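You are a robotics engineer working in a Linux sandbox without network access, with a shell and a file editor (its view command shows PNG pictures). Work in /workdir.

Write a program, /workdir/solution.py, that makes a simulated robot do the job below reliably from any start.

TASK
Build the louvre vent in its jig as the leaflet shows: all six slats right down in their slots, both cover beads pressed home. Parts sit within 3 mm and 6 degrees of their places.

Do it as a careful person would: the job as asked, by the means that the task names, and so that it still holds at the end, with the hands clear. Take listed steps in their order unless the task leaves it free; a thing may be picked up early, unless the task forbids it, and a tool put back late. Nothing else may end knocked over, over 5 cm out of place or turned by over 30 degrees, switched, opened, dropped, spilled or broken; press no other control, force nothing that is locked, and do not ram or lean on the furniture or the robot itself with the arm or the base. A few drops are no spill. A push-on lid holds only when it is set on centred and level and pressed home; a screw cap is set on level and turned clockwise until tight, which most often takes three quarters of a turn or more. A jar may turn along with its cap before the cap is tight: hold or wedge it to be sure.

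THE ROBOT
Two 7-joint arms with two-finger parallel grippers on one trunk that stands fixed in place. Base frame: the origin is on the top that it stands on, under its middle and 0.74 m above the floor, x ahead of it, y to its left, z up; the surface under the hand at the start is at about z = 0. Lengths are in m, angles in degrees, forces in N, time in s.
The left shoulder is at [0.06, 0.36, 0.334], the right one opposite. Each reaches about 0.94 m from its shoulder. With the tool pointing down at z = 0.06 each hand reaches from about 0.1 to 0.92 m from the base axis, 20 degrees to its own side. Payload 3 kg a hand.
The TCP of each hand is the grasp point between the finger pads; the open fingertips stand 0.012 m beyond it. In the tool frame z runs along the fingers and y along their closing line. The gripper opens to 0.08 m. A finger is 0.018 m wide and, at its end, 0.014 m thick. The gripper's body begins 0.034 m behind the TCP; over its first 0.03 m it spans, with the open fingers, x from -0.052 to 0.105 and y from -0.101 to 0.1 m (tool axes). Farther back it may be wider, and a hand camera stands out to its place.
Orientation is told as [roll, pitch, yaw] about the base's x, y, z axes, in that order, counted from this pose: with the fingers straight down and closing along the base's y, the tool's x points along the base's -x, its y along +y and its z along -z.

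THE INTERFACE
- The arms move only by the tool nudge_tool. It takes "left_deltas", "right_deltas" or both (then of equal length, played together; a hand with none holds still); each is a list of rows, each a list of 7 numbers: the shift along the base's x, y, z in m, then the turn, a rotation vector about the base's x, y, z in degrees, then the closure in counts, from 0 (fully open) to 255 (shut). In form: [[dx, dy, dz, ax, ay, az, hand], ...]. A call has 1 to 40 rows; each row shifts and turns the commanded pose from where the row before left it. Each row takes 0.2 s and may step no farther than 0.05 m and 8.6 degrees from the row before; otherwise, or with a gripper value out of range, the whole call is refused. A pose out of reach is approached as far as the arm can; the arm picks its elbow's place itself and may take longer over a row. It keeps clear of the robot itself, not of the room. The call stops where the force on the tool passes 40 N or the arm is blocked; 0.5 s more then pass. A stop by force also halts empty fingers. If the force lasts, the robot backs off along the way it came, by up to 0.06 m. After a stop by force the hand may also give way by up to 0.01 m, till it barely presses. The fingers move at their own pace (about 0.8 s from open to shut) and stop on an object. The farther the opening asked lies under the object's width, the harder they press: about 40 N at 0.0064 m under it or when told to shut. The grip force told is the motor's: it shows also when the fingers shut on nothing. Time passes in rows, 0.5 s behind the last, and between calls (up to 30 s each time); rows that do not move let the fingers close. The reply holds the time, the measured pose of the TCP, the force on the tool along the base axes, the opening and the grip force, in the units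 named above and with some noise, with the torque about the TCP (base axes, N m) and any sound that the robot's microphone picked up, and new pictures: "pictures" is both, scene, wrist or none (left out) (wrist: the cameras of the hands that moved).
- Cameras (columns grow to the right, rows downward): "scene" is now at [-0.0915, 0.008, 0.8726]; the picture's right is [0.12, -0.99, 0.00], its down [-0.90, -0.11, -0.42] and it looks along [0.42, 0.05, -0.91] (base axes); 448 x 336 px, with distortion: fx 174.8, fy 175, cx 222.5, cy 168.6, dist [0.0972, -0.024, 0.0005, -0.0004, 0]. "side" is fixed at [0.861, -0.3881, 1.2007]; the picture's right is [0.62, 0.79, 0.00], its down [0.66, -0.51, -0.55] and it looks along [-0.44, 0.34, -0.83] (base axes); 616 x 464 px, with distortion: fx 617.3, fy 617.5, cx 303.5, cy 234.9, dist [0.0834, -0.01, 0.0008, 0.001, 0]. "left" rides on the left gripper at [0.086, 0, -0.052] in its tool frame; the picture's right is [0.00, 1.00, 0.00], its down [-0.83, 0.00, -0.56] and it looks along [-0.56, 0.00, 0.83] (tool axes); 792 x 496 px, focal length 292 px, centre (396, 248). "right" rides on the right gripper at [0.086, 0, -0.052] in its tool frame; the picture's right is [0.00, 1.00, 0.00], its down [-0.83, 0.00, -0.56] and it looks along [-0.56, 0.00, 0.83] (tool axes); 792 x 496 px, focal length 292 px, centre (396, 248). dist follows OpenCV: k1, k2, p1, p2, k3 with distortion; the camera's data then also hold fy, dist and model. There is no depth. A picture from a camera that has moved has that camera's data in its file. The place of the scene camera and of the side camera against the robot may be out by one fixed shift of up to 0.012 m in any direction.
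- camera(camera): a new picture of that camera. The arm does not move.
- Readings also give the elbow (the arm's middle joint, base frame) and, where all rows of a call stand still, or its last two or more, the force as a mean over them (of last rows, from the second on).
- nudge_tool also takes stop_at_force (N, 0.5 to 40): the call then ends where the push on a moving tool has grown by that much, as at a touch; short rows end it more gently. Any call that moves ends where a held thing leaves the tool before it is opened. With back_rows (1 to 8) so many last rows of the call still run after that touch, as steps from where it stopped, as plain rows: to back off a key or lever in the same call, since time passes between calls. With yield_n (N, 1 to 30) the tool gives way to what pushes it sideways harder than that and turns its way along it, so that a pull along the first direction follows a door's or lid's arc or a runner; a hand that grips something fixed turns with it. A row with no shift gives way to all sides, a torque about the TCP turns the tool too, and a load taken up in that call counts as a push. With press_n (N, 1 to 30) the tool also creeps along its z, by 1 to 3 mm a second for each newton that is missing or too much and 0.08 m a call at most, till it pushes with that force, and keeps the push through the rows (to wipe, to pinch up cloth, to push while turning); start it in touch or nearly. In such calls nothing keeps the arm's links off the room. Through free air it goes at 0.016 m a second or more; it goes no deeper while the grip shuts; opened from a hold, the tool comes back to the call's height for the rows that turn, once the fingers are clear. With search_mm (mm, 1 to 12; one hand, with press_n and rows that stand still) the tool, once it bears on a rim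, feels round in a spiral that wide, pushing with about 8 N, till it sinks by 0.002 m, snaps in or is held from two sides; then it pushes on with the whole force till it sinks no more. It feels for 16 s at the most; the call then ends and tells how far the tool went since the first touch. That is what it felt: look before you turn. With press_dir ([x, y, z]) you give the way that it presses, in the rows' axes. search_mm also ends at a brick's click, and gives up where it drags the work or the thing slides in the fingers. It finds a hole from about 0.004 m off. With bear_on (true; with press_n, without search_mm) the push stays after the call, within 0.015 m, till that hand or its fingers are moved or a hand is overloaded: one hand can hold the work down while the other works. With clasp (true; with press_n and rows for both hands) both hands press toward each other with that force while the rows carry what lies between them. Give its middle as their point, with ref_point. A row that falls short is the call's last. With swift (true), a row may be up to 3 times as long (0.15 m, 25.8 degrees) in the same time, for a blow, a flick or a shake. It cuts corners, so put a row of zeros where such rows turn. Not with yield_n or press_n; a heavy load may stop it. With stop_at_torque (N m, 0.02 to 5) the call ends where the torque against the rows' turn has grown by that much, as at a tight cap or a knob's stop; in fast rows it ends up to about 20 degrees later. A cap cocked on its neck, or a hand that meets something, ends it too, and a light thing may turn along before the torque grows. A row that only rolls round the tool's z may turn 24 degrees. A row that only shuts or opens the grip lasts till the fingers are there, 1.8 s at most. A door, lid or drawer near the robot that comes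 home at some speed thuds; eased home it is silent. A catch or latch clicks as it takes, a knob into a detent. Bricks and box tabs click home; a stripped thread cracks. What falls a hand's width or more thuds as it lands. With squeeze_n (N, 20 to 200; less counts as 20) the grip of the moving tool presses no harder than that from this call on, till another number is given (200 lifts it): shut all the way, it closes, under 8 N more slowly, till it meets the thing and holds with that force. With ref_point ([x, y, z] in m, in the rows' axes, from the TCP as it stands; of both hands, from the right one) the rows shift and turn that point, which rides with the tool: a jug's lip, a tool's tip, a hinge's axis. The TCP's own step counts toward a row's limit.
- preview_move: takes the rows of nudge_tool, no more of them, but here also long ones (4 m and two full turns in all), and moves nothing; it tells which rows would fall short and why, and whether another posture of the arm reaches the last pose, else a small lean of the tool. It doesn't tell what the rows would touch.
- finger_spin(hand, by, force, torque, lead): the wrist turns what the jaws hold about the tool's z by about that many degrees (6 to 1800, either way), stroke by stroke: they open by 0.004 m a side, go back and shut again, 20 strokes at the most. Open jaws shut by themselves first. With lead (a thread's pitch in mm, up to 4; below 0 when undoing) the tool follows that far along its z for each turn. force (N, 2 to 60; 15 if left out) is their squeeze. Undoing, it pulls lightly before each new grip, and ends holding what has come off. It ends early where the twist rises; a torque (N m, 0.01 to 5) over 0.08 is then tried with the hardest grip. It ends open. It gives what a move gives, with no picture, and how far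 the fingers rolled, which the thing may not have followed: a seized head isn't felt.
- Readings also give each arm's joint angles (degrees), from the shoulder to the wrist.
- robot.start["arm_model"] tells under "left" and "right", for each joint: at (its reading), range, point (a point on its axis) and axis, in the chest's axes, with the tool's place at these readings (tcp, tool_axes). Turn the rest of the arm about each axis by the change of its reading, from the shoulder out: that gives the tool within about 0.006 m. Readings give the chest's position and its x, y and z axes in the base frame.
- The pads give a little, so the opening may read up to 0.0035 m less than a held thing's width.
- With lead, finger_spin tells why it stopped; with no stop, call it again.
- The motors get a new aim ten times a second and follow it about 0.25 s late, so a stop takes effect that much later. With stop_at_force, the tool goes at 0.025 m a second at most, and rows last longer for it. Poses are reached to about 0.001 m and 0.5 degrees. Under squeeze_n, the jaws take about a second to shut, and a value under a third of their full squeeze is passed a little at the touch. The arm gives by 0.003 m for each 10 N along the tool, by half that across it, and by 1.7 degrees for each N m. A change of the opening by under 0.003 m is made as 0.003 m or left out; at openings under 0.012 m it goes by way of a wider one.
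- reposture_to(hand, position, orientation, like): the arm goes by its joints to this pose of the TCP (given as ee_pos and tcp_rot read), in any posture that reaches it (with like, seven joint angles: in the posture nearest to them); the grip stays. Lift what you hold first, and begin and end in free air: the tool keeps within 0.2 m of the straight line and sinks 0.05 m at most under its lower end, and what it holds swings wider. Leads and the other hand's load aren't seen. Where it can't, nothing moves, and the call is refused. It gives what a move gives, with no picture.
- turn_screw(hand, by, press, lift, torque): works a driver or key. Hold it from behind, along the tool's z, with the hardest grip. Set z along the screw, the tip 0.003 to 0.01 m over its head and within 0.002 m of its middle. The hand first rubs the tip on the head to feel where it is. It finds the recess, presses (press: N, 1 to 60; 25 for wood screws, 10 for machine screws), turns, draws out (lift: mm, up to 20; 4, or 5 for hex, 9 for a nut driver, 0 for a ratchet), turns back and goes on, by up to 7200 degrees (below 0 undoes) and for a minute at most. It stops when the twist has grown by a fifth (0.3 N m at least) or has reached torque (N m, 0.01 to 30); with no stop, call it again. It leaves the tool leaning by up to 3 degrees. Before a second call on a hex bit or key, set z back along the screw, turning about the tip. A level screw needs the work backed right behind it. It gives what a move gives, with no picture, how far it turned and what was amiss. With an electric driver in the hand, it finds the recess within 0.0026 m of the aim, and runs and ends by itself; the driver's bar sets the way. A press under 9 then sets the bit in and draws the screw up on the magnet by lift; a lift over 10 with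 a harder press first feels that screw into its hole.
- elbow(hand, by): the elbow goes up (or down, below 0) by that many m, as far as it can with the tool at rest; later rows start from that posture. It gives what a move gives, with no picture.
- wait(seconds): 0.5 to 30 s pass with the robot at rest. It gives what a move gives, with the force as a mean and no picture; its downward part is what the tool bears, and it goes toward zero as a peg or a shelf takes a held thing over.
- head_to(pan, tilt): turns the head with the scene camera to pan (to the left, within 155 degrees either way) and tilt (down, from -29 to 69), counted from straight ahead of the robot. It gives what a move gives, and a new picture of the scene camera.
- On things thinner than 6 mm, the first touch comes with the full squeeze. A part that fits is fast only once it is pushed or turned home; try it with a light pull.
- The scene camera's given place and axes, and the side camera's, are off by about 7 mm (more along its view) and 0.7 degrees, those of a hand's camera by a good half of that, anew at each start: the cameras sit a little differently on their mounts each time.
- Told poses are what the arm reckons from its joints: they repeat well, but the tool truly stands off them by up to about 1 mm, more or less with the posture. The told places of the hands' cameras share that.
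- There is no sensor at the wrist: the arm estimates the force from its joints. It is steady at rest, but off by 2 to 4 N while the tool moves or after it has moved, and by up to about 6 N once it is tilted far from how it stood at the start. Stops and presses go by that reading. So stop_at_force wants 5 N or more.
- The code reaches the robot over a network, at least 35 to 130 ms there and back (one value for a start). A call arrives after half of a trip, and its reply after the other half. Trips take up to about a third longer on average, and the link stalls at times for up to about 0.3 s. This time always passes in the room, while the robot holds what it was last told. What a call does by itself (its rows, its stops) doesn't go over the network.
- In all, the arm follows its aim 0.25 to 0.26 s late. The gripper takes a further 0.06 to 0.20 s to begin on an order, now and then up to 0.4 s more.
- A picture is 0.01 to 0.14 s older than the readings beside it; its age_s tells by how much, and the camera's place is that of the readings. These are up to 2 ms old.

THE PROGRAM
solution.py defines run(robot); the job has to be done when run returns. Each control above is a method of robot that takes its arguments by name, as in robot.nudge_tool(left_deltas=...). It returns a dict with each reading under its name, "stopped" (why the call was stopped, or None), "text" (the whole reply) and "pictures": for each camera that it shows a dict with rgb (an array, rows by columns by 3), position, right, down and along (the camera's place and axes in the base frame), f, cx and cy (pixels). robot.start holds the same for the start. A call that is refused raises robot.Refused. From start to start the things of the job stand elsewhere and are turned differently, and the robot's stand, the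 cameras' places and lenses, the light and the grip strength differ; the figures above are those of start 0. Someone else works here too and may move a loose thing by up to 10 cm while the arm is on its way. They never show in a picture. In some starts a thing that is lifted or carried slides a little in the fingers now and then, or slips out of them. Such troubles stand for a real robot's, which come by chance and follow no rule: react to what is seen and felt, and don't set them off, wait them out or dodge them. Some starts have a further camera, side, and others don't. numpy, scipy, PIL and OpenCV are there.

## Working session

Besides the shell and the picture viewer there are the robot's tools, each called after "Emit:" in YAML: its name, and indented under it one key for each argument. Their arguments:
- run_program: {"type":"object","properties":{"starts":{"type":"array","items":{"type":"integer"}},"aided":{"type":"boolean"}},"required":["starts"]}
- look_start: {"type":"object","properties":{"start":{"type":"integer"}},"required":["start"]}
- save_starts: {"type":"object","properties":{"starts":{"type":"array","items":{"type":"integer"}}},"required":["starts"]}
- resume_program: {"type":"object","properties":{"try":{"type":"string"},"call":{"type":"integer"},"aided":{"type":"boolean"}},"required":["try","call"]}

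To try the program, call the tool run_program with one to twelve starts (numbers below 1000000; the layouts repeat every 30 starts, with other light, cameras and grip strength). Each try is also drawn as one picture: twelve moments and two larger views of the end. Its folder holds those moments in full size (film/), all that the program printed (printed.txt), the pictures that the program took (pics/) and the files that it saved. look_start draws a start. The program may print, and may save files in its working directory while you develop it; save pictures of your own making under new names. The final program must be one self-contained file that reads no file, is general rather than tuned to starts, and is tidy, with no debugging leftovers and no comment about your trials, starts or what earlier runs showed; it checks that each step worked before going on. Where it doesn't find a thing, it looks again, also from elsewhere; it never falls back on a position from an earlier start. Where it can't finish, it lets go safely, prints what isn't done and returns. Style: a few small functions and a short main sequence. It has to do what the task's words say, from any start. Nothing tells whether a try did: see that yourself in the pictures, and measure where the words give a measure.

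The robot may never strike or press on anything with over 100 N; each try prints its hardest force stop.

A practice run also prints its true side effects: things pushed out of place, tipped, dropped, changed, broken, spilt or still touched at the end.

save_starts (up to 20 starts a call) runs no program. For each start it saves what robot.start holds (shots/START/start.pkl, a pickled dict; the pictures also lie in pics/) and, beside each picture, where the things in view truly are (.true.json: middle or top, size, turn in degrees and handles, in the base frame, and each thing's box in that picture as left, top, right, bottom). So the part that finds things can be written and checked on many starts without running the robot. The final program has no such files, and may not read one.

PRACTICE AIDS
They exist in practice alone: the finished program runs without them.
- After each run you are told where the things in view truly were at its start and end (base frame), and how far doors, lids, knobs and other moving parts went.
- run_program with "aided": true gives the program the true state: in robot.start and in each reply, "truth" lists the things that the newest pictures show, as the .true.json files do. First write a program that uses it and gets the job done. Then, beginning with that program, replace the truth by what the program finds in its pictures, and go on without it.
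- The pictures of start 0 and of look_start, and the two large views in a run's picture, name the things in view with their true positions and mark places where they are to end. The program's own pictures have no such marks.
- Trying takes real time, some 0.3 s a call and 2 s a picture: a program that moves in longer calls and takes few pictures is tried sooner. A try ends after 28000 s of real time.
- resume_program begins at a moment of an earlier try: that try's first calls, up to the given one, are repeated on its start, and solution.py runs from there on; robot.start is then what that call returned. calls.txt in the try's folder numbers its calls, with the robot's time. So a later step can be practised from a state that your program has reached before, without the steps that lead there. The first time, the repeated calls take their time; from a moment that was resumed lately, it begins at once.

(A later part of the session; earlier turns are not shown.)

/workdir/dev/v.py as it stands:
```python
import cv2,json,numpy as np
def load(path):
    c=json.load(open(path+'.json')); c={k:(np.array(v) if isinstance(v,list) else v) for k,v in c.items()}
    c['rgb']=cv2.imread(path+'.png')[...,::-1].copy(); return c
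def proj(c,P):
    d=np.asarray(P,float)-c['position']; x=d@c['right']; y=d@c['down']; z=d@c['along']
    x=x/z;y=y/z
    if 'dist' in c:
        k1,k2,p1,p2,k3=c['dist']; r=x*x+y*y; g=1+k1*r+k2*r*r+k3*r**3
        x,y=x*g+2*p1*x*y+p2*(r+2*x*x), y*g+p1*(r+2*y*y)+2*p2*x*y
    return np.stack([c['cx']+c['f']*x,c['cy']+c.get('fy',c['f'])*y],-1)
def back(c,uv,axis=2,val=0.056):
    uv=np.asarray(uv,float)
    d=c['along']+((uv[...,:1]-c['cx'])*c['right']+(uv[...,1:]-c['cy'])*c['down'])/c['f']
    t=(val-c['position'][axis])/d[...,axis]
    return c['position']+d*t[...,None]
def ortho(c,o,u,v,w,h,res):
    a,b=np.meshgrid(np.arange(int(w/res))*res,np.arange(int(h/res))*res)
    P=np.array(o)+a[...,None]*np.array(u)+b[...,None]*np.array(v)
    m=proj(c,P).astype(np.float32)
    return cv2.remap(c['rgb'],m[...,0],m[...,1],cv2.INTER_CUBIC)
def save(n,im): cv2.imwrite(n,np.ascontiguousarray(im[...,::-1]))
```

```bash
mkdir -p /workdir/dev/src; cd /workdir/dev/src; cat > vis.py <<'EOF'
import itertools

import cv2
import numpy as np
from scipy.optimize import least_squares
from scipy.spatial.transform import Rotation

# The kit, in metres. The frame's origin is the middle of its top face, its slots slope down toward +y.
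# Slats and beads have their origin in the middle, x along their length and y across the faces that are gripped.
FRAME_TOP = 0.056
FRAME_OUTER, FRAME_INNER = (0.089, 0.118), (0.059, 0.099)
SLOTS = 0.0567 - 0.029 * np.arange(6)
SLOT_MOUTH, SLOT_DEPTH = 0.00935, 0.007
HOLE, HOLE_RADIUS = (0.074, 0.085), 0.00315


def pose(at=(0, 0, 0), roll=0, pitch=0, yaw=0):
    m = np.eye(4)
    m[:3, :3] = Rotation.from_euler("xyz", [roll, pitch, yaw], degrees=True).as_matrix()
    m[:3, 3] = at
    return m


def shifted(m, by):
    """The pose moved by six numbers: mm along and degrees about its own axes."""
    step = pose(np.asarray(by[:3]) / 1000)
    step[:3, :3] = Rotation.from_rotvec(by[3:], degrees=True).as_matrix()
    return m @ step


def offset(a, b):
    """The six numbers that shift pose a to pose b."""
    d = np.linalg.inv(a) @ b
    return np.r_[d[:3, 3] * 1000, Rotation.from_matrix(d[:3, :3]).as_rotvec(degrees=True)]


def apply(m, points):
    return np.asarray(points) @ m[:3, :3].T + m[:3, 3]


class View:
    """A hand camera's picture; mount is the correction to the camera's told place."""

    def __init__(self, picture, mount):
        red, _, blue = cv2.GaussianBlur(picture["rgb"].astype(np.float32), (0, 0), 0.7).transpose(2, 0, 1)
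        self.wood = red - KB * blue
        self.hue = (red - blue) / (red + blue + 20)
        self.told = pose(picture["position"])
        axes = np.column_stack([picture[k] for k in ("right", "down", "along")])
        self.told[:3, :3] = Rotation.from_matrix(axes).as_matrix()
        self.lens = np.array([[picture["f"], 0, picture["cx"] - 0.5], [0, picture["f"], picture["cy"] - 0.5], [0, 0, 1]])
        self.finger_row = picture["cy"] + 0.21 * picture["f"]
        self.mount = mount

    def matrix(self, body):
        return self.lens @ (np.linalg.inv(shifted(self.told, self.mount)) @ body)[:3]

    def project(self, body, points):
        m = self.matrix(body)
        p = points @ m[:, :3].T + m[:, 3]
        return p[:, :2] / np.maximum(p[:, 2:], 1e-3)
KB=0.7

def along_edges(edges, spacing=0.004):
    """Points along straight edges, and the edges' directions."""
    points, directions = [], []
    for a, b in np.asarray(edges, float):
        length = np.linalg.norm(b - a)
        n = max(2, int(length / spacing)) if length > 0.0025 else 0
        points += [a + (b - a) * (i + 1) / (n + 1) for i in range(n)]
        directions += [(b - a) / length] * n
    return np.array(points), np.array(directions)


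def frame_outline():
    """The edges of the frame's top face, each with the wood on its left as seen from above."""
    (ox, oy), (ix, iy), half = FRAME_OUTER, FRAME_INNER, SLOT_MOUTH / 2
    rail = [p for y in SLOTS for p in ((ix, y + half), (ix + SLOT_DEPTH, y + half), (ix + SLOT_DEPTH, y - half), (ix, y - half))]
    rail = [(ix, iy)] + rail + [(ix, -iy)]
    loops = [[(ox, oy), (-ox, oy), (-ox, -oy), (ox, -oy)], rail + [(-x, y) for x, y in rail[::-1]]]
    points, directions = along_edges([((*a, 0), (*b, 0)) for loop in loops for a, b in zip(loop, loop[1:] + loop[:1])])
    a = np.linspace(0, 2 * np.pi, 12, endpoint=False)
    ring, tangents = np.c_[np.cos(a), np.sin(a), 0 * a], np.c_[np.sin(a), -np.cos(a), 0 * a]
    holes = [HOLE_RADIUS * ring + (sx * HOLE[0], sy * HOLE[1], 0) for sx in (-1, 1) for sy in (-1, 1)]
    return np.vstack([points] + holes), np.vstack([directions] + [tangents] * 4)


class Frame:
    half = (*FRAME_OUTER, 0)
    edges = frame_outline()

    def outline(self, view, body):
        return self.edges


class Part:
    """A wooden box with chamfered edges."""

    def __init__(self, name, half, chamfer):
        self.name, self.half = name, np.array(half)
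        self.corners = np.array([(self.half - chamfer * (1 - face)) * signs
                                 for face in np.eye(3) for signs in itertools.product((-1, 1), repeat=3)])

    def outline(self, view, body):
        hull = cv2.convexHull(view.project(body, self.corners).astype(np.float32), clockwise=True, returnPoints=False)[:, 0]
        return along_edges(np.stack([self.corners[hull], self.corners[np.roll(hull, -1)]], 1), 0.003)


FRAME = Frame()
SLAT = Part("slat", (0.0655, 0.003, 0.020), 0.0015)
BEAD = Part("bead", (0.118, 0.015, 0.0055), 0.0005)


def find_edges(view, shape, body, reach):
    """For the outline's points in sight: where the wood ends within reach pixels of each, and whether it does."""
    points, directions = shape.outline(view, body)
    at = view.project(body, points)
    tangent = view.project(body, points + 1e-4 * directions) - at
    tangent /= np.linalg.norm(tangent, axis=1, keepdims=True) + 1e-9
    normal = tangent[:, ::-1] * (-1, 1)
    steps = np.arange(-reach - 1, reach + 1.1, 0.5)
    lines = at[:, None] + steps[:, None] * normal[:, None]
    profile = sum(cv2.remap(view.wood, (lines + k * tangent[:, None]).astype(np.float32), None, cv2.INTER_LINEAR,
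                            borderMode=cv2.BORDER_REPLICATE) for k in (-1.5, 0, 1.5)) / 3
    drop = profile[:, :-2] - profile[:, 2:]
    best = np.argmax(drop[:, 1:-1], axis=1)
    before, peak, after = (drop[np.arange(len(at)), best + k] for k in range(3))
    found = steps[best + 2] + 0.25 * (before - after) / np.minimum(before - 2 * peak + after, -1e-6)
    seen = np.all((at > 4) & (at < (view.wood.shape[1] - 5, view.finger_row)), axis=1)
    sharp = (peak > 3) & (peak >= before) & (peak >= after)
    return points[seen], normal[seen], (at + found[:, None] * normal)[seen], sharp[seen]


def fit(views, shape, guess, slack, reaches=(8, 4, 2, 2), calibrate=False):
    """Lays the shape's outline on the edges in the pictures. Gives its pose and the share of the outline that is borne out.

    slack is how far the guess may be off (mm, degrees). With calibrate, the views' common mount is fitted too.
    """
    x = np.r_[np.zeros(6), views[0].mount if calibrate else []]
    scale = np.r_[slack, [5, 5, 5, 0.5, 0.5, 0.5]][:len(x)]

    def misses(x):
        if calibrate:
            views[0].mount[:] = x[6:]
        body = shifted(guess, x[:6])
        return np.concatenate([((v.project(body, p) - at) * n).sum(1)[ok] for v, (p, n, at, ok) in zip(views, edges)])

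    for reach in reaches:
        edges = [find_edges(v, shape, shifted(guess, x[:6]), reach) for v in views]
        soft = reach / 4
        x = least_squares(lambda x: np.r_[np.arctan(misses(x) / soft), x / scale], x, x_scale=scale, max_nfev=12).x
    return shifted(guess, x[:6]), np.sum(np.abs(misses(x)) < 1) / max(sum(len(e[0]) for e in edges), 20)


def search(view, half, around, radius, yaws, count=1):
    """The poses near around, at its height, where a wooden rectangle of this half size stands out most."""
    cell, rim, margin = 0.002, 3, 9
    hx, hy = (int(round(h / cell)) for h in half[:2])
    pad = max(hx, hy) + margin
    n = int(radius / cell)
    grid = np.array([[0, cell, -(n + pad) * cell], [cell, 0, -(n + pad) * cell], [0, 0, 0], [0, 0, 1]])
    peaks = []
    for yaw in yaws:
        plane = around @ pose(yaw=yaw)
        top = cv2.warpPerspective(view.hue, view.matrix(plane) @ grid, (2 * (n + pad) + 1,) * 2,
                                  flags=cv2.INTER_LINEAR | cv2.WARP_INVERSE_MAP, borderMode=cv2.BORDER_REPLICATE)
        sums, sides = cv2.integral(top), []

        def mean(x0, x1, y0, y1):
            (x0, x1), (y0, y1) = sorted((x0, x1)), sorted((y0, y1))
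            s = [sums[pad + i:pad + i + 2 * n + 1, pad + j:pad + j + 2 * n + 1] for i in (x0, x1) for j in (y0, y1)]
            return (s[0] - s[1] - s[2] + s[3]) / ((x1 - x0) * (y1 - y0))

        for s in (-1, 1):
            sides += [mean(s * (hx - rim), s * hx, -hy, hy) - mean(s * hx, s * (hx + margin), -hy, hy),
                      mean(-hx, hx, s * (hy - rim), s * hy) - mean(-hx, hx, s * hy, s * (hy + margin))]
        score = ((np.min(sides, 0) + np.mean(sides, 0)) / 2).astype(np.float32)
        for i, j in np.argwhere((score == cv2.dilate(score, np.ones((15, 15)))) & (score > 0.05)):
            peaks.append((score[i, j], plane @ pose(((i - n - 0.5) * cell, (j - n - 0.5) * cell, 0))))
    found = []
    for s, peak in sorted(peaks, key=lambda p: -p[0]):
        if len(found) < count and all(np.linalg.norm(offset(peak, f[1])[:3]) > 25 for f in found):
            found.append((s,peak))
    return found
EOF
cat > ../tv.py <<'EOF'
import sys,glob,os,json,time; sys.path.insert(0,'/workdir/dev/src'); sys.path.insert(0,'/workdir/dev')
import numpy as np,cv2
np.set_printoptions(suppress=True,linewidth=200,precision=2)
from v import load,save
def draw(V,pic,view,items,scale=1):
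    im=cv2.resize(pic['rgb'],None,fx=scale,fy=scale,interpolation=cv2.INTER_CUBIC)
    for shape,body in items:
        p,n,at,ok=V.find_edges(view,shape,body,2); uv=view.project(body,p)
        for q,a,o in zip(uv,at,ok):
            cv2.circle(im,tuple((((q+.5)*scale-.5)*16).round().astype(int)),14,(0,255,0) if o and np.linalg.norm(q-a)<1 else (255,0,0),-1,cv2.LINE_AA,4)
    return im
FXY={2:None}
def layout(d):
    t=json.load(open(f'/workdir/shots/{d%30}/pics/000_scene.true.json')); t=t if isinstance(t,list) else t['things']
    b=[x['centre'] for x in t if x['name']=='cover bead']; return b[0][0],round((b[0][1]+b[1][1])/2,3)
def pics(run,side): return [f[:-4] for f in sorted(glob.glob(f'/workdir/runs/{run}/pics/*_{side}.png'))]
EOF
cd ..; cat > t1.py <<'EOF'
from tv import *
import vis as V
V.KB=float(sys.argv[1])
for s in (2,3,7,13,14,28):
    fx,fy=layout(s); true=V.pose((fx,fy,.056))
    for side in ('right','left'):
        P=[load(p) for p in pics(f'009_start{s}',side)[1:5]]; m=np.zeros(6); W=[V.View(p,m) for p in P]
        t=time.time(); c=V.search(W[0],V.FRAME.half,V.pose((.35,0,.056)),0.25,range(-90,90,3),2); t=time.time()-t
        f=c[0][1]; e0=V.offset(true,f)
        sup=[V.fit(W[:1],V.FRAME,f@V.pose(yaw=y),[8,8,8,.3,.3,3])[1] for y in (0,180)]
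        for i in range(4):
            f,sp=V.fit(W[:i+1],V.FRAME,f,[8,8,3,.2,.2,3],calibrate=True,reaches=(14,8,4,2,2))
        per=[V.offset(f,V.fit([w],V.FRAME,f,[3,3,3,.3,.3,1])[0])[[0,1,2,5]] for w in W]
        print(s,side[0],'%.1fs'%t,[round(float(x[0]),2) for x in c],e0[[0,1,5]],np.round(sup,2),'|',V.offset(true,f),round(sp,2),m,'per',np.abs(per).max(0))
EOF
python3 t1.py 0.7; python3 t1.py 0.0 | cut -d'|' -f2
```

```text
2 r 0.2s [0.17, 0.06] [-3.  1.  0.] [1.   0.85] | [-0.46 -0.89 -0.04  0.1  -0.04 -0.09] 0.96 [-1.38  0.94 -1.73 -0.39  0.04 -0.09] per [0.06 0.07 0.11 0.06]
2 l 0.2s [0.17, 0.08] [-1.  1.  0.] [0.99 0.86] | [ 0.15  0.08  1.3  -0.08  0.08 -0.26] 0.97 [ 3.62  1.82 -4.28 -0.21 -0.48 -0.27] per [0.05 0.18 0.37 0.07]
3 r 0.2s [0.15, 0.06] [5. 1. 0.] [0.97 0.82] | [-0.64 -1.01 -0.74  0.05 -0.14  0.06] 0.94 [ 0.54 -4.08  5.84  0.09 -0.28 -0.05] per [0.03 0.08 0.49 0.04]
3 l 0.2s [0.17, 0.07] [-1. -5.  0.] [0.95 0.81] | [ 1.14  0.86  0.58  0.07 -0.24  0.31] 0.95 [ 3.32  1.26 -0.91 -0.24  0.41 -0.11] per [0.21 0.14 0.22 0.08]
7 r 0.2s [0.17] [ 1. -1.  0.] [0.97 0.82] | [ 0.08 -0.48 -0.62  0.07  0.16 -0.36] 0.97 [ 1.3  -2.49 -0.05 -0.16 -0.11  0.35] per [0.06 0.1  0.48 0.04]
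7 l 0.1s [0.11, 0.05] [1. 3. 0.] [0.97 0.83] | [-0.76  0.44  0.18 -0.03 -0.01 -0.05] 0.97 [-1.58  1.02 14.34  0.17 -0.06 -0.26] per [0.05 0.06 0.23 0.02]
13 r 0.1s [0.15, 0.06] [1. 3. 0.] [0.96 0.81] | [ 0.41  0.54 -0.14 -0.05 -0.01 -0.13] 0.95 [-0.6  -1.26  5.28 -0.29 -0.14 -0.  ] per [0.07 0.08 0.29 0.09]
13 l 0.2s [0.17, 0.06] [-1. -5.  0.] [0.96 0.83] | [ 0.05  0.46  0.29  0.04  0.1  -0.19] 0.95 [ 2.3   0.79 -5.13 -0.17  0.38  0.45] per [0.12 0.04 0.25 0.05]
14 r 0.2s [0.14, 0.06] [ 1. -1.  0.] [0.94 0.78] | [-1.39 -0.15 -0.11 -0.   -0.01  0.  ] 0.95 [-0.71 -2.66 10.18  0.05  0.35  0.39] per [0.07 0.09 0.39 0.11]
14 l 0.2s [0.14, 0.06] [ 7. -1.  0.] [0.91 0.77] | [-0.41  0.35 -0.38 -0.02 -0.02 -0.17] 0.93 [ 2.59 -5.74  9.87  0.02 -0.3   0.37] per [0.07 0.05 0.2  0.03]
28 r 0.2s [0.16, 0.06] [1. 3. 0.] [0.95 0.8 ] | [-1.58  0.07 -1.17  0.07  0.14 -0.5 ] 0.93 [-0.92 -1.36  5.83  0.17 -0.23  0.86] per [0.05 0.09 0.62 0.08]
28 l 0.2s [0.16, 0.06] [3. 5. 0.] [0.95 0.82] | [ 0.64  0.67  0.04 -0.    0.02 -0.21] 0.96 [-2.71 -0.06  3.87  0.26 -0.2  -0.34] per [0.17 0.08 0.18 0.05]
 [-0.45 -0.9  -0.06  0.1  -0.06 -0.12] 0.92 [-1.47  0.95 -1.68 -0.39  0.06 -0.05] per [0.08 0.07 0.04 0.04]
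 [ 0.15  0.08  1.32 -0.08  0.07 -0.26] 0.95 [ 3.6   1.85 -4.3  -0.21 -0.47 -0.26] per [0.07 0.21 0.25 0.07]
 [-0.64 -1.01 -0.74  0.05 -0.14  0.04] 0.92 [ 0.51 -4.07  5.86  0.09 -0.27 -0.03] per [0.04 0.09 0.49 0.04]
 [ 1.13  0.86  0.57  0.06 -0.25  0.29] 0.94 [ 3.31  1.26 -0.89 -0.24  0.41 -0.09] per [0.2  0.14 0.29 0.08]
 [ 0.1  -0.49 -0.67  0.06  0.14 -0.36] 0.93 [ 1.23 -2.47  0.02 -0.16 -0.1   0.37] per [0.09 0.08 0.59 0.07]
 [-0.77  0.46  0.19 -0.04 -0.02 -0.05] 0.95 [-1.6   1.04 14.34  0.18 -0.05 -0.26] per [0.07 0.06 0.15 0.01]
 [ 0.41  0.52 -0.18 -0.05 -0.01 -0.17] 0.92 [-0.66 -1.28  5.32 -0.3  -0.12  0.04] per [0.06 0.07 0.23 0.07]
 [ 0.04  0.46  0.23  0.02  0.1  -0.19] 0.93 [ 2.26  0.78 -5.04 -0.16  0.38  0.46] per [0.16 0.04 0.22 0.05]
 [-1.41 -0.16 -0.16  0.   -0.02 -0.01] 0.94 [-0.74 -2.7  10.26  0.05  0.36  0.4 ] per [0.08 0.13 0.38 0.11]
 [-0.41  0.35 -0.39 -0.02 -0.02 -0.17] 0.93 [ 2.56 -5.71  9.87  0.03 -0.29  0.37] per [0.05 0.07 0.23 0.03]
 [-1.57  0.06 -1.19  0.07  0.13 -0.52] 0.92 [-0.99 -1.35  5.89  0.18 -0.21  0.89] per [0.07 0.05 0.54 0.08]
 [ 0.63  0.67  0.04 -0.01  0.01 -0.21] 0.94 [-2.71 -0.05  3.87  0.27 -0.19 -0.34] per [0.18 0.08 0.2  0.05]
```

```bash
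cd /workdir/dev/src; python3 - <<'EOF'
s=open('vis.py').read()
s=s.replace("red - KB * blue","red - 0.7 * blue").replace("KB=0.7\n","\n")
s=s.replace("found.append((s,peak))","found.append(peak)").replace("offset(peak, f[1])","offset(peak, f)").replace("for s, peak in sorted","for _, peak in sorted")
s=s.replace("[5, 5, 5, 0.5, 0.5, 0.5]","[4, 4, 8, 0.5, 0.5, 0.5]").replace("np.r_[np.arctan(misses(x) / soft), x / scale]","np.r_[0.4 * np.arctan(misses(x) / soft), x / scale]")
s='"""Builds the louvre vent: six slats into the frame\'s sloping slots, then a cover bead onto each rail."""\n'+s
s+='''

BOARD_TOP = -0.036
SLAT_REST, BEAD_REST = BOARD_TOP + 0.023, BOARD_TOP + 0.0175
BEAD_TIPPED = 34
SLAT_GRIP, BEAD_GRIP = pose((0, 0, 0.023), pitch=17), pose((0, 0, 0.0115), pitch=20)
CAMERA = (-0.086, 0, 0.052)
TRIES = 6


class Trouble(Exception):
    """A step has not worked out."""


def raised(m, height):
    return pose((0, 0, height)) @ m


def level(m, toward=0):
    """The pose set level, and turned end for end if that brings its yaw nearer to toward."""
    yaw = np.degrees(np.arctan2(m[1, 0], m[0, 0]))
    return pose(m[:3, 3], yaw=toward + (yaw - toward + 90) % 180 - 90)


class Hand:
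    def __init__(self, robot, side):
        self.robot, self.side, self.sign = robot, side, 1 if side == "left" else -1
        self.mount = np.zeros(6)
        self.closure = 0
        self.taken_at = None
        self.snapped = False
        self.read(robot.start)

    def read(self, reply):
        self.reply = reply
        self.pose = pose(reply[self.side + "_ee_pos"], *reply[self.side + "_tcp_rot"])
        self.opening = reply[self.side + "_opening"]
        self.snapped |= "snap" in reply["text"]

    def send(self, rows, **options):
        """Plays the rows and tells whether something stopped them."""
        self.read(self.robot.nudge_tool(**{self.side + "_deltas": [[*map(float, r), self.closure] for r in rows]}, **options))
        if self.taken_at is not None and self.opening < 0.002:
            self.taken_at = None
            raise Trouble("the part slipped out of the fingers")
        return bool(self.reply["stopped"])

    def rest(self, rows=1, **options):
        return self.send([[0] * 6] * rows, **options)

    def step(self, target, pace=0.04, rest=0, **options):
        shift = target[:3, 3] - self.pose[:3, 3]
        turn = Rotation.from_matrix(target[:3, :3] @ self.pose[:3, :3].T).as_rotvec(degrees=True)
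        n = int(min(36, max(np.linalg.norm(shift) / pace, np.linalg.norm(turn) / 8) + 1))
        return self.send([np.r_[shift, turn] / n] * n + [[0] * 6] * rest, **options)

    def miss(self, target):
        """How far (mm) the tool, or a point a few cm from it, is off the target."""
        d = offset(self.pose, target)
        return max(np.linalg.norm(d[:3]), np.linalg.norm(d[3:]))

    def move(self, target, within=3.0, **options):
        for _ in range(3):
            if self.step(target, **options):
                raise Trouble(f"the {self.side} hand met something on its way")
            if self.miss(target) < within:
                return
        if self.miss(target) > 3:
            raise Trouble(f"the {self.side} hand does not reach its aim")

    def rise(self, height):
        self.move(raised(self.pose, height), pace=0.01)

    def view(self, target, **options):
        self.move(target, rest=2, pictures="wrist", **options)
        return View(self.reply["pictures"][self.side], self.mount)

    def look(self, spot, distance):
        """A picture from this far along the spot's z, with the spot well clear of the fingers."""
        return self.view(spot @ pose((0, 0, distance), pitch=20) @ np.linalg.inv(pose(CAMERA)))

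    def set_fingers(self, closure):
        self.taken_at, self.closure = None, closure
        self.rest()

    def take(self, grasp, width):
        self.closure = int(255 * (1 - (width + 0.02) / 0.08))
        self.move(raised(grasp, 0.04), rest=2)
        self.move(grasp, within=0.8, pace=0.004, stop_at_force=10)
        self.set_fingers(255)
        if not -0.004 < self.opening - width < 0.003:
            self.set_fingers(int(255 * max(0, 1 - (self.opening + 0.015) / 0.08)))
            raise Trouble("the fingers did not close on the part")
        self.taken_at = self.pose

    def let_go(self):
        self.set_fingers(int(255 * max(0, 1 - (self.opening + 0.015) / 0.08)))

    def set_down(self, place):
        self.move(raised(place, 0.06))
        self.step(raised(place, -0.001), pace=0.002, stop_at_force=6)
        self.let_go()

    def withdraw(self):
        """Gets clear of the work, and takes what is held back to where it came from."""
        self.step(raised(self.pose, max(0.02, FRAME_TOP + 0.07 - self.pose[2, 3])), pace=0.01)
        if self.taken_at is not None:
            self.set_down(self.taken_at)
            self.rise(0.06)

    def park(self):
        self.step(raised(self.pose, max(0, 0.33 - self.pose[2, 3])))
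        self.step(pose((0.42, 0.44 * self.sign, 0.34), pitch=17))


def find_frame(hand):
    for place in ((0.35, 0), (0.35, 0.25 * hand.sign), (0.35, -0.2 * hand.sign), (0.5, 0)):
        around = pose((*place, FRAME_TOP))
        for guess in search(hand.look(around, 0.38), FRAME.half, around, 0.3, range(-90, 90, 3), count=2):
            view = hand.look(guess, 0.3)
            for guess in search(view, FRAME.half, guess, 0.03, range(-4, 5)):
                fits = [fit([view], FRAME, guess @ pose(yaw=yaw), [8, 8, 12, 0.3, 0.3, 2], (12, 8, 4, 2, 2)) for yaw in (0, 180)]
                frame, support = max(fits, key=lambda f: f[1])
                if support > 0.6:
                    frame[2, 3] = FRAME_TOP
                    return frame, view
    raise Trouble("the frame is not to be seen")


def calibrate(hand):
    """Finds the frame, and how the hand's camera sits on its mount, from views turned and tilted about the frame."""
    frame, view = find_frame(hand)
    views, s = [view], hand.sign
    for turn, distance in ((pose((0, 0.12 * s, 0)), 0.22), (pose(yaw=-30 * s), 0.22), (pose(yaw=-90 * s), 0.2), (pose(roll=28), 0.2), (None, 0)):
        flat = level(frame, np.degrees(np.arctan2(frame[1, 0], frame[0, 0])))
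        flat[2, 3] = FRAME_TOP
        frame, support = fit(views, FRAME, flat, [8, 8, 1, 0.1, 0.1, 2], (14, 8, 4, 2, 2), calibrate=True)
        if turn is not None:
            views.append(hand.look(level(frame) @ turn, distance))
    if support < 0.6:
        raise Trouble(f"the {hand.side} camera's views of the frame do not agree")
    return frame


def refresh(frame, view):
    """Follows the frame, which has some play in its jig."""
    found, support = fit([view], FRAME, frame, [2, 2, 1, 0.03, 0.03, 0.5], (12, 6, 3, 2))
    if support > 0.35:
        frame[:] = found
    return support > 0.35


def find_slat(hand, frame):
    for side, distance in ((hand.sign, 0.2), (hand.sign, 0.3), (-hand.sign, 0.25)):
        around = level(frame) @ pose((0, 0.25 * side, SLAT_REST + 0.018))
        guesses = search(hand.look(around, distance), SLAT.half, around, 0.12, range(-9, 10, 3), count=4)
        for guess in sorted(guesses, key=lambda g: abs(offset(frame, g)[1])):
            view = hand.look(guess, 0.15)
            for guess in search(view, SLAT.half, guess, 0.016, range(-3, 4)):
                slat, support = fit([view], SLAT, raised(guess, -0.018), [3, 3, 1, 0.5, 0.3, 2])
                if support > 0.6:
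                    return slat
    raise Trouble("no upright slat is to be seen")


def find_bead(hand, frame):
    for side, distance in ((hand.sign, 0.3), (hand.sign, 0.38), (-hand.sign, 0.35)):
        around = level(frame) @ pose((0, 0.33 * side, BEAD_REST + 0.004))
        for guess in search(hand.look(around, distance), BEAD.half, around, 0.18, range(-90, 90, 2), count=2):
            views = [hand.look(guess @ pose((0, aside, 0)), 0.28) for aside in (0.1, -0.1, 0)]
            rests = [pose((0, 0, -0.004))] + [pose((0, 0, -0.0085), roll=s * BEAD_TIPPED) for s in (-1, 1)]
            bead, support = max((fit(views, BEAD, guess @ rest, [4, 4, 2, 2, 1, 2]) for rest in rests), key=lambda f: f[1])
            if support > 0.6:
                return bead
    raise Trouble("no loose bead is to be seen")


def slat_at_mouth(frame, slot, back):
    """A slat leaning less than its slot, back by this much from where its edge wedges in the slot's mouth."""
    lean = 31
    skew = np.radians(45 - lean)
    wedge = 0.0015 + (SLOT_MOUTH * np.sqrt(0.5) - 2 * SLAT.half[1] * np.cos(skew)) / np.sin(skew)
    lip = np.array([0, SLOTS[slot] + SLOT_MOUTH / 2, 0]) + back * np.sqrt(0.5) * np.array([0, -1, 1])
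    return frame @ pose(lip, roll=lean) @ pose((0, -SLAT.half[1], SLAT.half[2] - wedge))


def slat_at_home(frame, slot):
    return frame @ pose((0, SLOTS[slot], 0), roll=45) @ pose((0, 0, -0.0238))


def holding(goal, grip):
    """The hand's pose that brings a part, held with this grip, to the goal."""
    return (goal if goal[0, 0] > 0 else goal @ pose(yaw=180)) @ grip


def slat_is_home(hand, frame, slot):
    view = hand.look(level(frame) @ pose((0, SLOTS[slot] * np.sign(frame[0, 0]), 0)), 0.18)
    refresh(frame, view)
    home = slat_at_home(frame, slot)
    slat, support = fit([view], SLAT, home, [0.1, 0.3, 2, 0.1, 1, 0.2], (4, 2, 2))
    off = offset(home, slat)
    return support > 0.25 and abs(off[2]) < 2 and abs(off[4]) < 2


def fit_slat(hand, frame, slot):
    slat = find_slat(hand, frame)
    hand.take(level(slat @ pose((0, 0, 0.018))) @ pose((0, 0, -0.018)) @ SLAT_GRIP, 2 * SLAT.half[1])
    hand.rise(0.06)
    grip = SLAT_GRIP
    for aside in ((0, 0), (0, 0), (0.001, 0), (-0.001, 0), (0, 0.001), (0, -0.001)):
        view = hand.view(pose((0.014, 0, 0.012)) @ holding(slat_at_mouth(frame, slot, 0.016), grip))
        refresh(frame, view)
        slat, _ = fit([view], SLAT, hand.pose @ np.linalg.inv(SLAT_GRIP), [2, 2, 0.7, 0.3, 0.3, 1], (10, 5, 2, 2))
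        grip = np.linalg.inv(slat) @ hand.pose
        nudge = pose((aside[0], aside[1] + 0.0003, 0))
        hand.move(nudge @ holding(slat_at_mouth(frame, slot, 0.016), grip), within=0.7, pace=0.01)
        hand.step(nudge @ holding(slat_at_mouth(frame, slot, 0), grip), pace=0.001, stop_at_force=6)
        taken_at = hand.taken_at
        hand.let_go()
        hand.rest(2)
        hand.set_fingers(255)
        if hand.opening < 0.002:
            break
        hand.taken_at = taken_at
        hand.move(holding(slat_at_mouth(frame, slot, 0.025), grip), pace=0.004)
    else:
        raise Trouble("the slat does not enter its slot")
    hand.rise(0.03)
    if not slat_is_home(hand, frame, slot):
        raise Trouble("the slat is not down in its slot")


def bead_at_home(frame, rail, hand):
    return level(frame @ pose((rail * HOLE[0], 0, BEAD.half[2]), yaw=90), -90 * hand.sign)


def fit_bead(hand, frame, rail):
    bead = find_bead(hand, frame)
    hand.take(level(bead) @ BEAD_GRIP, 2 * BEAD.half[1])
    hand.rise(0.065)
    hand.move(level(frame) @ pose((0, 0.12 * hand.sign, 0.06)) @ BEAD_GRIP)
    hand.snapped, grip = False, BEAD_GRIP

    def held(view):
        return fit([view], BEAD, hand.pose @ np.linalg.inv(grip), [0.1, 2, 3, 0.1, 2, 1], (10, 5, 2, 2))[0]

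    for _ in range(TRIES):
        view = hand.view(raised(bead_at_home(frame, rail, hand), 0.022) @ grip)
        refresh(frame, view)
        grip = np.linalg.inv(held(view)) @ hand.pose
        home = bead_at_home(frame, rail, hand)
        hand.move(raised(home, 0.012) @ grip, within=0.4, pace=0.004)
        hand.step(raised(home, 0.002) @ grip, pace=0.001, stop_at_force=5)
        if offset(home, hand.pose @ np.linalg.inv(grip))[2] > 3.5:
            hand.rest(5, press_n=8, press_dir=[0, 0, -1], search_mm=3)
        hand.rest(2, pictures="wrist")
        off = offset(home, held(View(hand.reply["pictures"][hand.side], hand.mount)))
        if hand.snapped or off[2] + 1000 * HOLE[1] * abs(np.radians(off[4])) < 5:
            break
        hand.rise(0.012)
    else:
        raise Trouble("the bead's dowels do not find their holes")
    hand.let_go()
    hand.rise(0.035)
    press_bead(hand, home)


def press_bead(hand, home):
    hand.set_fingers(255)
    for along in (0.07, -0.07):
        touch = home @ pose((along, 0, BEAD.half[2] + 0.0146), pitch=10)
        hand.move(raised(touch, 0.015))
        hand.step(raised(touch, -0.002), pace=0.0015, stop_at_force=6)
        hand.rest(12, press_n=30, press_dir=[0, 0, -1])
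        print("pressed at", offset(touch, hand.pose).round(1), hand.snapped)
        hand.rise(0.02)


def keep_trying(hand, step, *args):
    for _ in range(TRIES):
        try:
            return step(hand, *args)
        except Trouble as trouble:
            print(f"{step.__name__}: {trouble}")
            hand.withdraw()
    raise Trouble(f"{step.__name__} has failed {TRIES} times")


def run(robot):
    left, right = Hand(robot, "left"), Hand(robot, "right")
    frames = {}
    left.park()
    right.park()
    for hand in (right, left):
        frames[hand] = keep_trying(hand, calibrate)
        if hand is right:
            hand.park()
    for hand, slots in ((left, (0, 1, 2)), (right, (3, 4, 5))):
        for slot in slots:
            keep_trying(hand, fit_slat, frames[hand], slot)
        hand.park()
    for hand, rail in ((left, 1), (right, -1)):
        keep_trying(hand, fit_bead, frames[hand], rail)
        hand.park()
'''
open('main.py','w').write(s)
EOF
cat > ../devtail.py <<'EOF'


# ---- dev instrumentation ----
import sys as _sys, time as _time, re as _re, pickle as _pickle, traceback as _tb
np.set_printoptions(suppress=True, linewidth=220, precision=2)
_LOG = open('log.txt', 'w'); _N = [0]; _T = [None]; _FITS = []
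def _log(*a): __builtins_print(*a, file=_LOG); _LOG.flush()
__builtins_print = print
def print(*a):
    __builtins_print('c%d' % _N[0], *a); _log('##', *a)
class _Rob:
    def __init__(s, r): s.r = r; s.start = r.start; s.Refused = r.Refused
    def __getattr__(s, name):
        def call(**kw):
            o = getattr(s.r, name)(**kw); _N[0] += 1
            side = 'left' if 'left_deltas' in kw or kw.get('hand') == 'left' else 'right'
            rows = kw.get(side + '_deltas', [[0] * 7])
            extra = [l for l in o['text'].split('\n') if l.startswith('heard') or 'went since' in l or 'short' in l]
            st = _re.sub(r'the force on the tool changed by as much.*', 'TOUCH', o['stopped'] or '')[:110]
            _log(_N[0], side[0], name[:5], 't%.0f' % o['time_s'], 'n%d g%d' % (len(rows), rows[-1][6]), ','.join(k[:5] for k in kw if 'deltas' not in k), (np.array(o[side + '_ee_pos']) * 1000).round(1), o[side + '_tcp_rot'],
                 'F', o[side + '_ft_force'], 'op%.1f' % (o[side + '_opening'] * 1000), np.round(o[side + '_joint angles']).astype(int), st, *extra)
            if o.get('truth'): _T[0] = o['truth']
            for p in o.get('pictures', {}).values(): p['call'] = _N[0]
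            return o
        return call
_vi = View.__init__
def _vinit(s, picture, mount): _vi(s, picture, mount); s.call = picture.get('call')
View.__init__ = _vinit
_fit = fit
def fit(views, shape, guess, slack, *a, **k):
    m0 = views[0].mount.copy()
    p, sup = _fit(views, shape, guess, slack, *a, **k)
    name = getattr(shape, 'name', 'frame'); tr = ''
    c = [t for t in _T[0] or [] if t['name'] in ('louvre ' + name, 'cover ' + name)]
    if c:
        t = min(c, key=lambda t: np.linalg.norm(t['centre'] - p[:3, 3])); q = apply(p, (0, 0, dict(frame=-.018, slat=0, bead=-.0045)[name]))
        tr = 'ERR %s true yaw %s tilt %s' % (((q - t['centre']) * 1000).round(1), t['yaw'], t['tilt'])
    _log('   fit', name, [v.call for v in views], 'sup %.2f' % sup, 'moved', offset(guess, p), 'at', (p[:3, 3] * 1000).round(1), Rotation.from_matrix(p[:3, :3]).as_euler('xyz', degrees=True).round(1), tr, ('mount %s' % views[0].mount) if k.get('calibrate') else '')
    _FITS.append(dict(calls=[v.call for v in views], name=name, guess=guess.copy(), slack=slack, a=a, k=k, mount=m0, pose=p.copy(), sup=sup))
    return p, sup
_search = search
def search(view, *a, **k):
    r = _search(view, *a, **k); _log('   search', view.call, [(p[:2, 3] * 1000).round().tolist() for p in r]); return r
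_run = run
def run(robot):
    try: _run(_Rob(robot))
    except Exception: _log(_tb.format_exc()); raise
    finally: _pickle.dump(_FITS, open('fits.pkl', 'wb'))
EOF
cat > ../mk.sh <<'EOF'
#!/bin/bash
cd /workdir; cat dev/src/main.py dev/devtail.py > solution.py; python3 -c "import ast;ast.parse(open('solution.py').read())"
EOF
chmod +x ../mk.sh; ../mk.sh
```

```text
(no output)
```

Emit:
run_program:
  starts: [105]
  aided: true

```text
start 105: the program crashed; ended at 540 s after 330 calls; force stops 0; side effects: none; picture: runs/013_start105/film.png
truly, at the start (base frame, m): louvre slat middle [0.31, 0.215, 0.043], turned -90.0 degrees; louvre slat middle [0.31, 0.265, 0.043], turned -90.0 degrees; louvre slat middle [0.31, 0.315, 0.043], turned -90.0 degrees; louvre slat middle [0.31, -0.175, 0.043], turned -90.0 degrees; louvre slat middle [0.31, -0.225, 0.043], turned -90.0 degrees; louvre slat middle [0.31, -0.275, 0.043], turned -90.0 degrees; cover bead middle [0.31, -0.35, 0.033], turned 0.0 degrees; cover bead middle [0.31, 0.39, 0.033], turned 0.0 degrees; louvre vent leaflet middle [0.569, -0.016, 0.133], turned -87.0 degrees; louvre frame middle [0.31, 0.02, 0.038], turned -90.0 degrees; louvre vent kit board middle [0.31, 0.02, 0.018], turned -90.0 degrees
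truly, at the end (base frame, m): louvre slat middle [0.31, 0.094, 0.039], turned -90.0 degrees; louvre slat middle [0.309, 0.265, 0.043], turned -91.0 degrees; louvre slat middle [0.31, 0.315, 0.043], turned -90.0 degrees; louvre slat middle [0.31, -0.175, 0.043], turned -90.0 degrees; louvre slat middle [0.31, -0.225, 0.043], turned -90.0 degrees; louvre slat middle [0.31, -0.275, 0.043], turned -90.0 degrees; cover bead middle [0.31, -0.35, 0.033], turned 0.0 degrees; cover bead middle [0.31, 0.39, 0.033], turned 0.0 degrees; louvre frame middle [0.309, 0.02, 0.038], turned -90.0 degrees; louvre vent kit board middle [0.31, 0.02, 0.018], turned -90.0 degrees; blue buffing cloth middle [0.301, 0.555, 0.018], its own corners [[0.192, 0.526, 0.001], [0.3, 0.552, 0.001], [0.421, 0.622, 0.001], [0.324, 0.491, 0.001]], 26% lying open; louvre vent leaflet middle [0.569, -0.016, 0.133], turned -87.0 degrees
c32 fit_slat: the slat is not down in its slot
c86 fit_slat: the slat does not enter its slot
c145 fit_slat: the slat does not enter its slot
c206 fit_slat: the slat does not enter its slot
c267 fit_slat: the slat does not enter its slot
c325 fit_slat: the slat does not enter its slot
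Traceback (most recent call last):
  File "solution.py", line 535, in run
    try: _run(_Rob(robot))
         ~~~~^^^^^^^^^^^^^
  File "solution.py", line 485, in run
    keep_trying(hand, fit_slat, frames[hand], slot)
    ~~~~~~~~~~~^^^^^^^^^^^^^^^^^^^^^^^^^^^^^^^^^^^^
  File "solution.py", line 471, in keep_trying
    raise Trouble(f"{step.__name__} has failed {TRIES} times")
<run_path>.Trouble: fit_slat has failed 6 times
```

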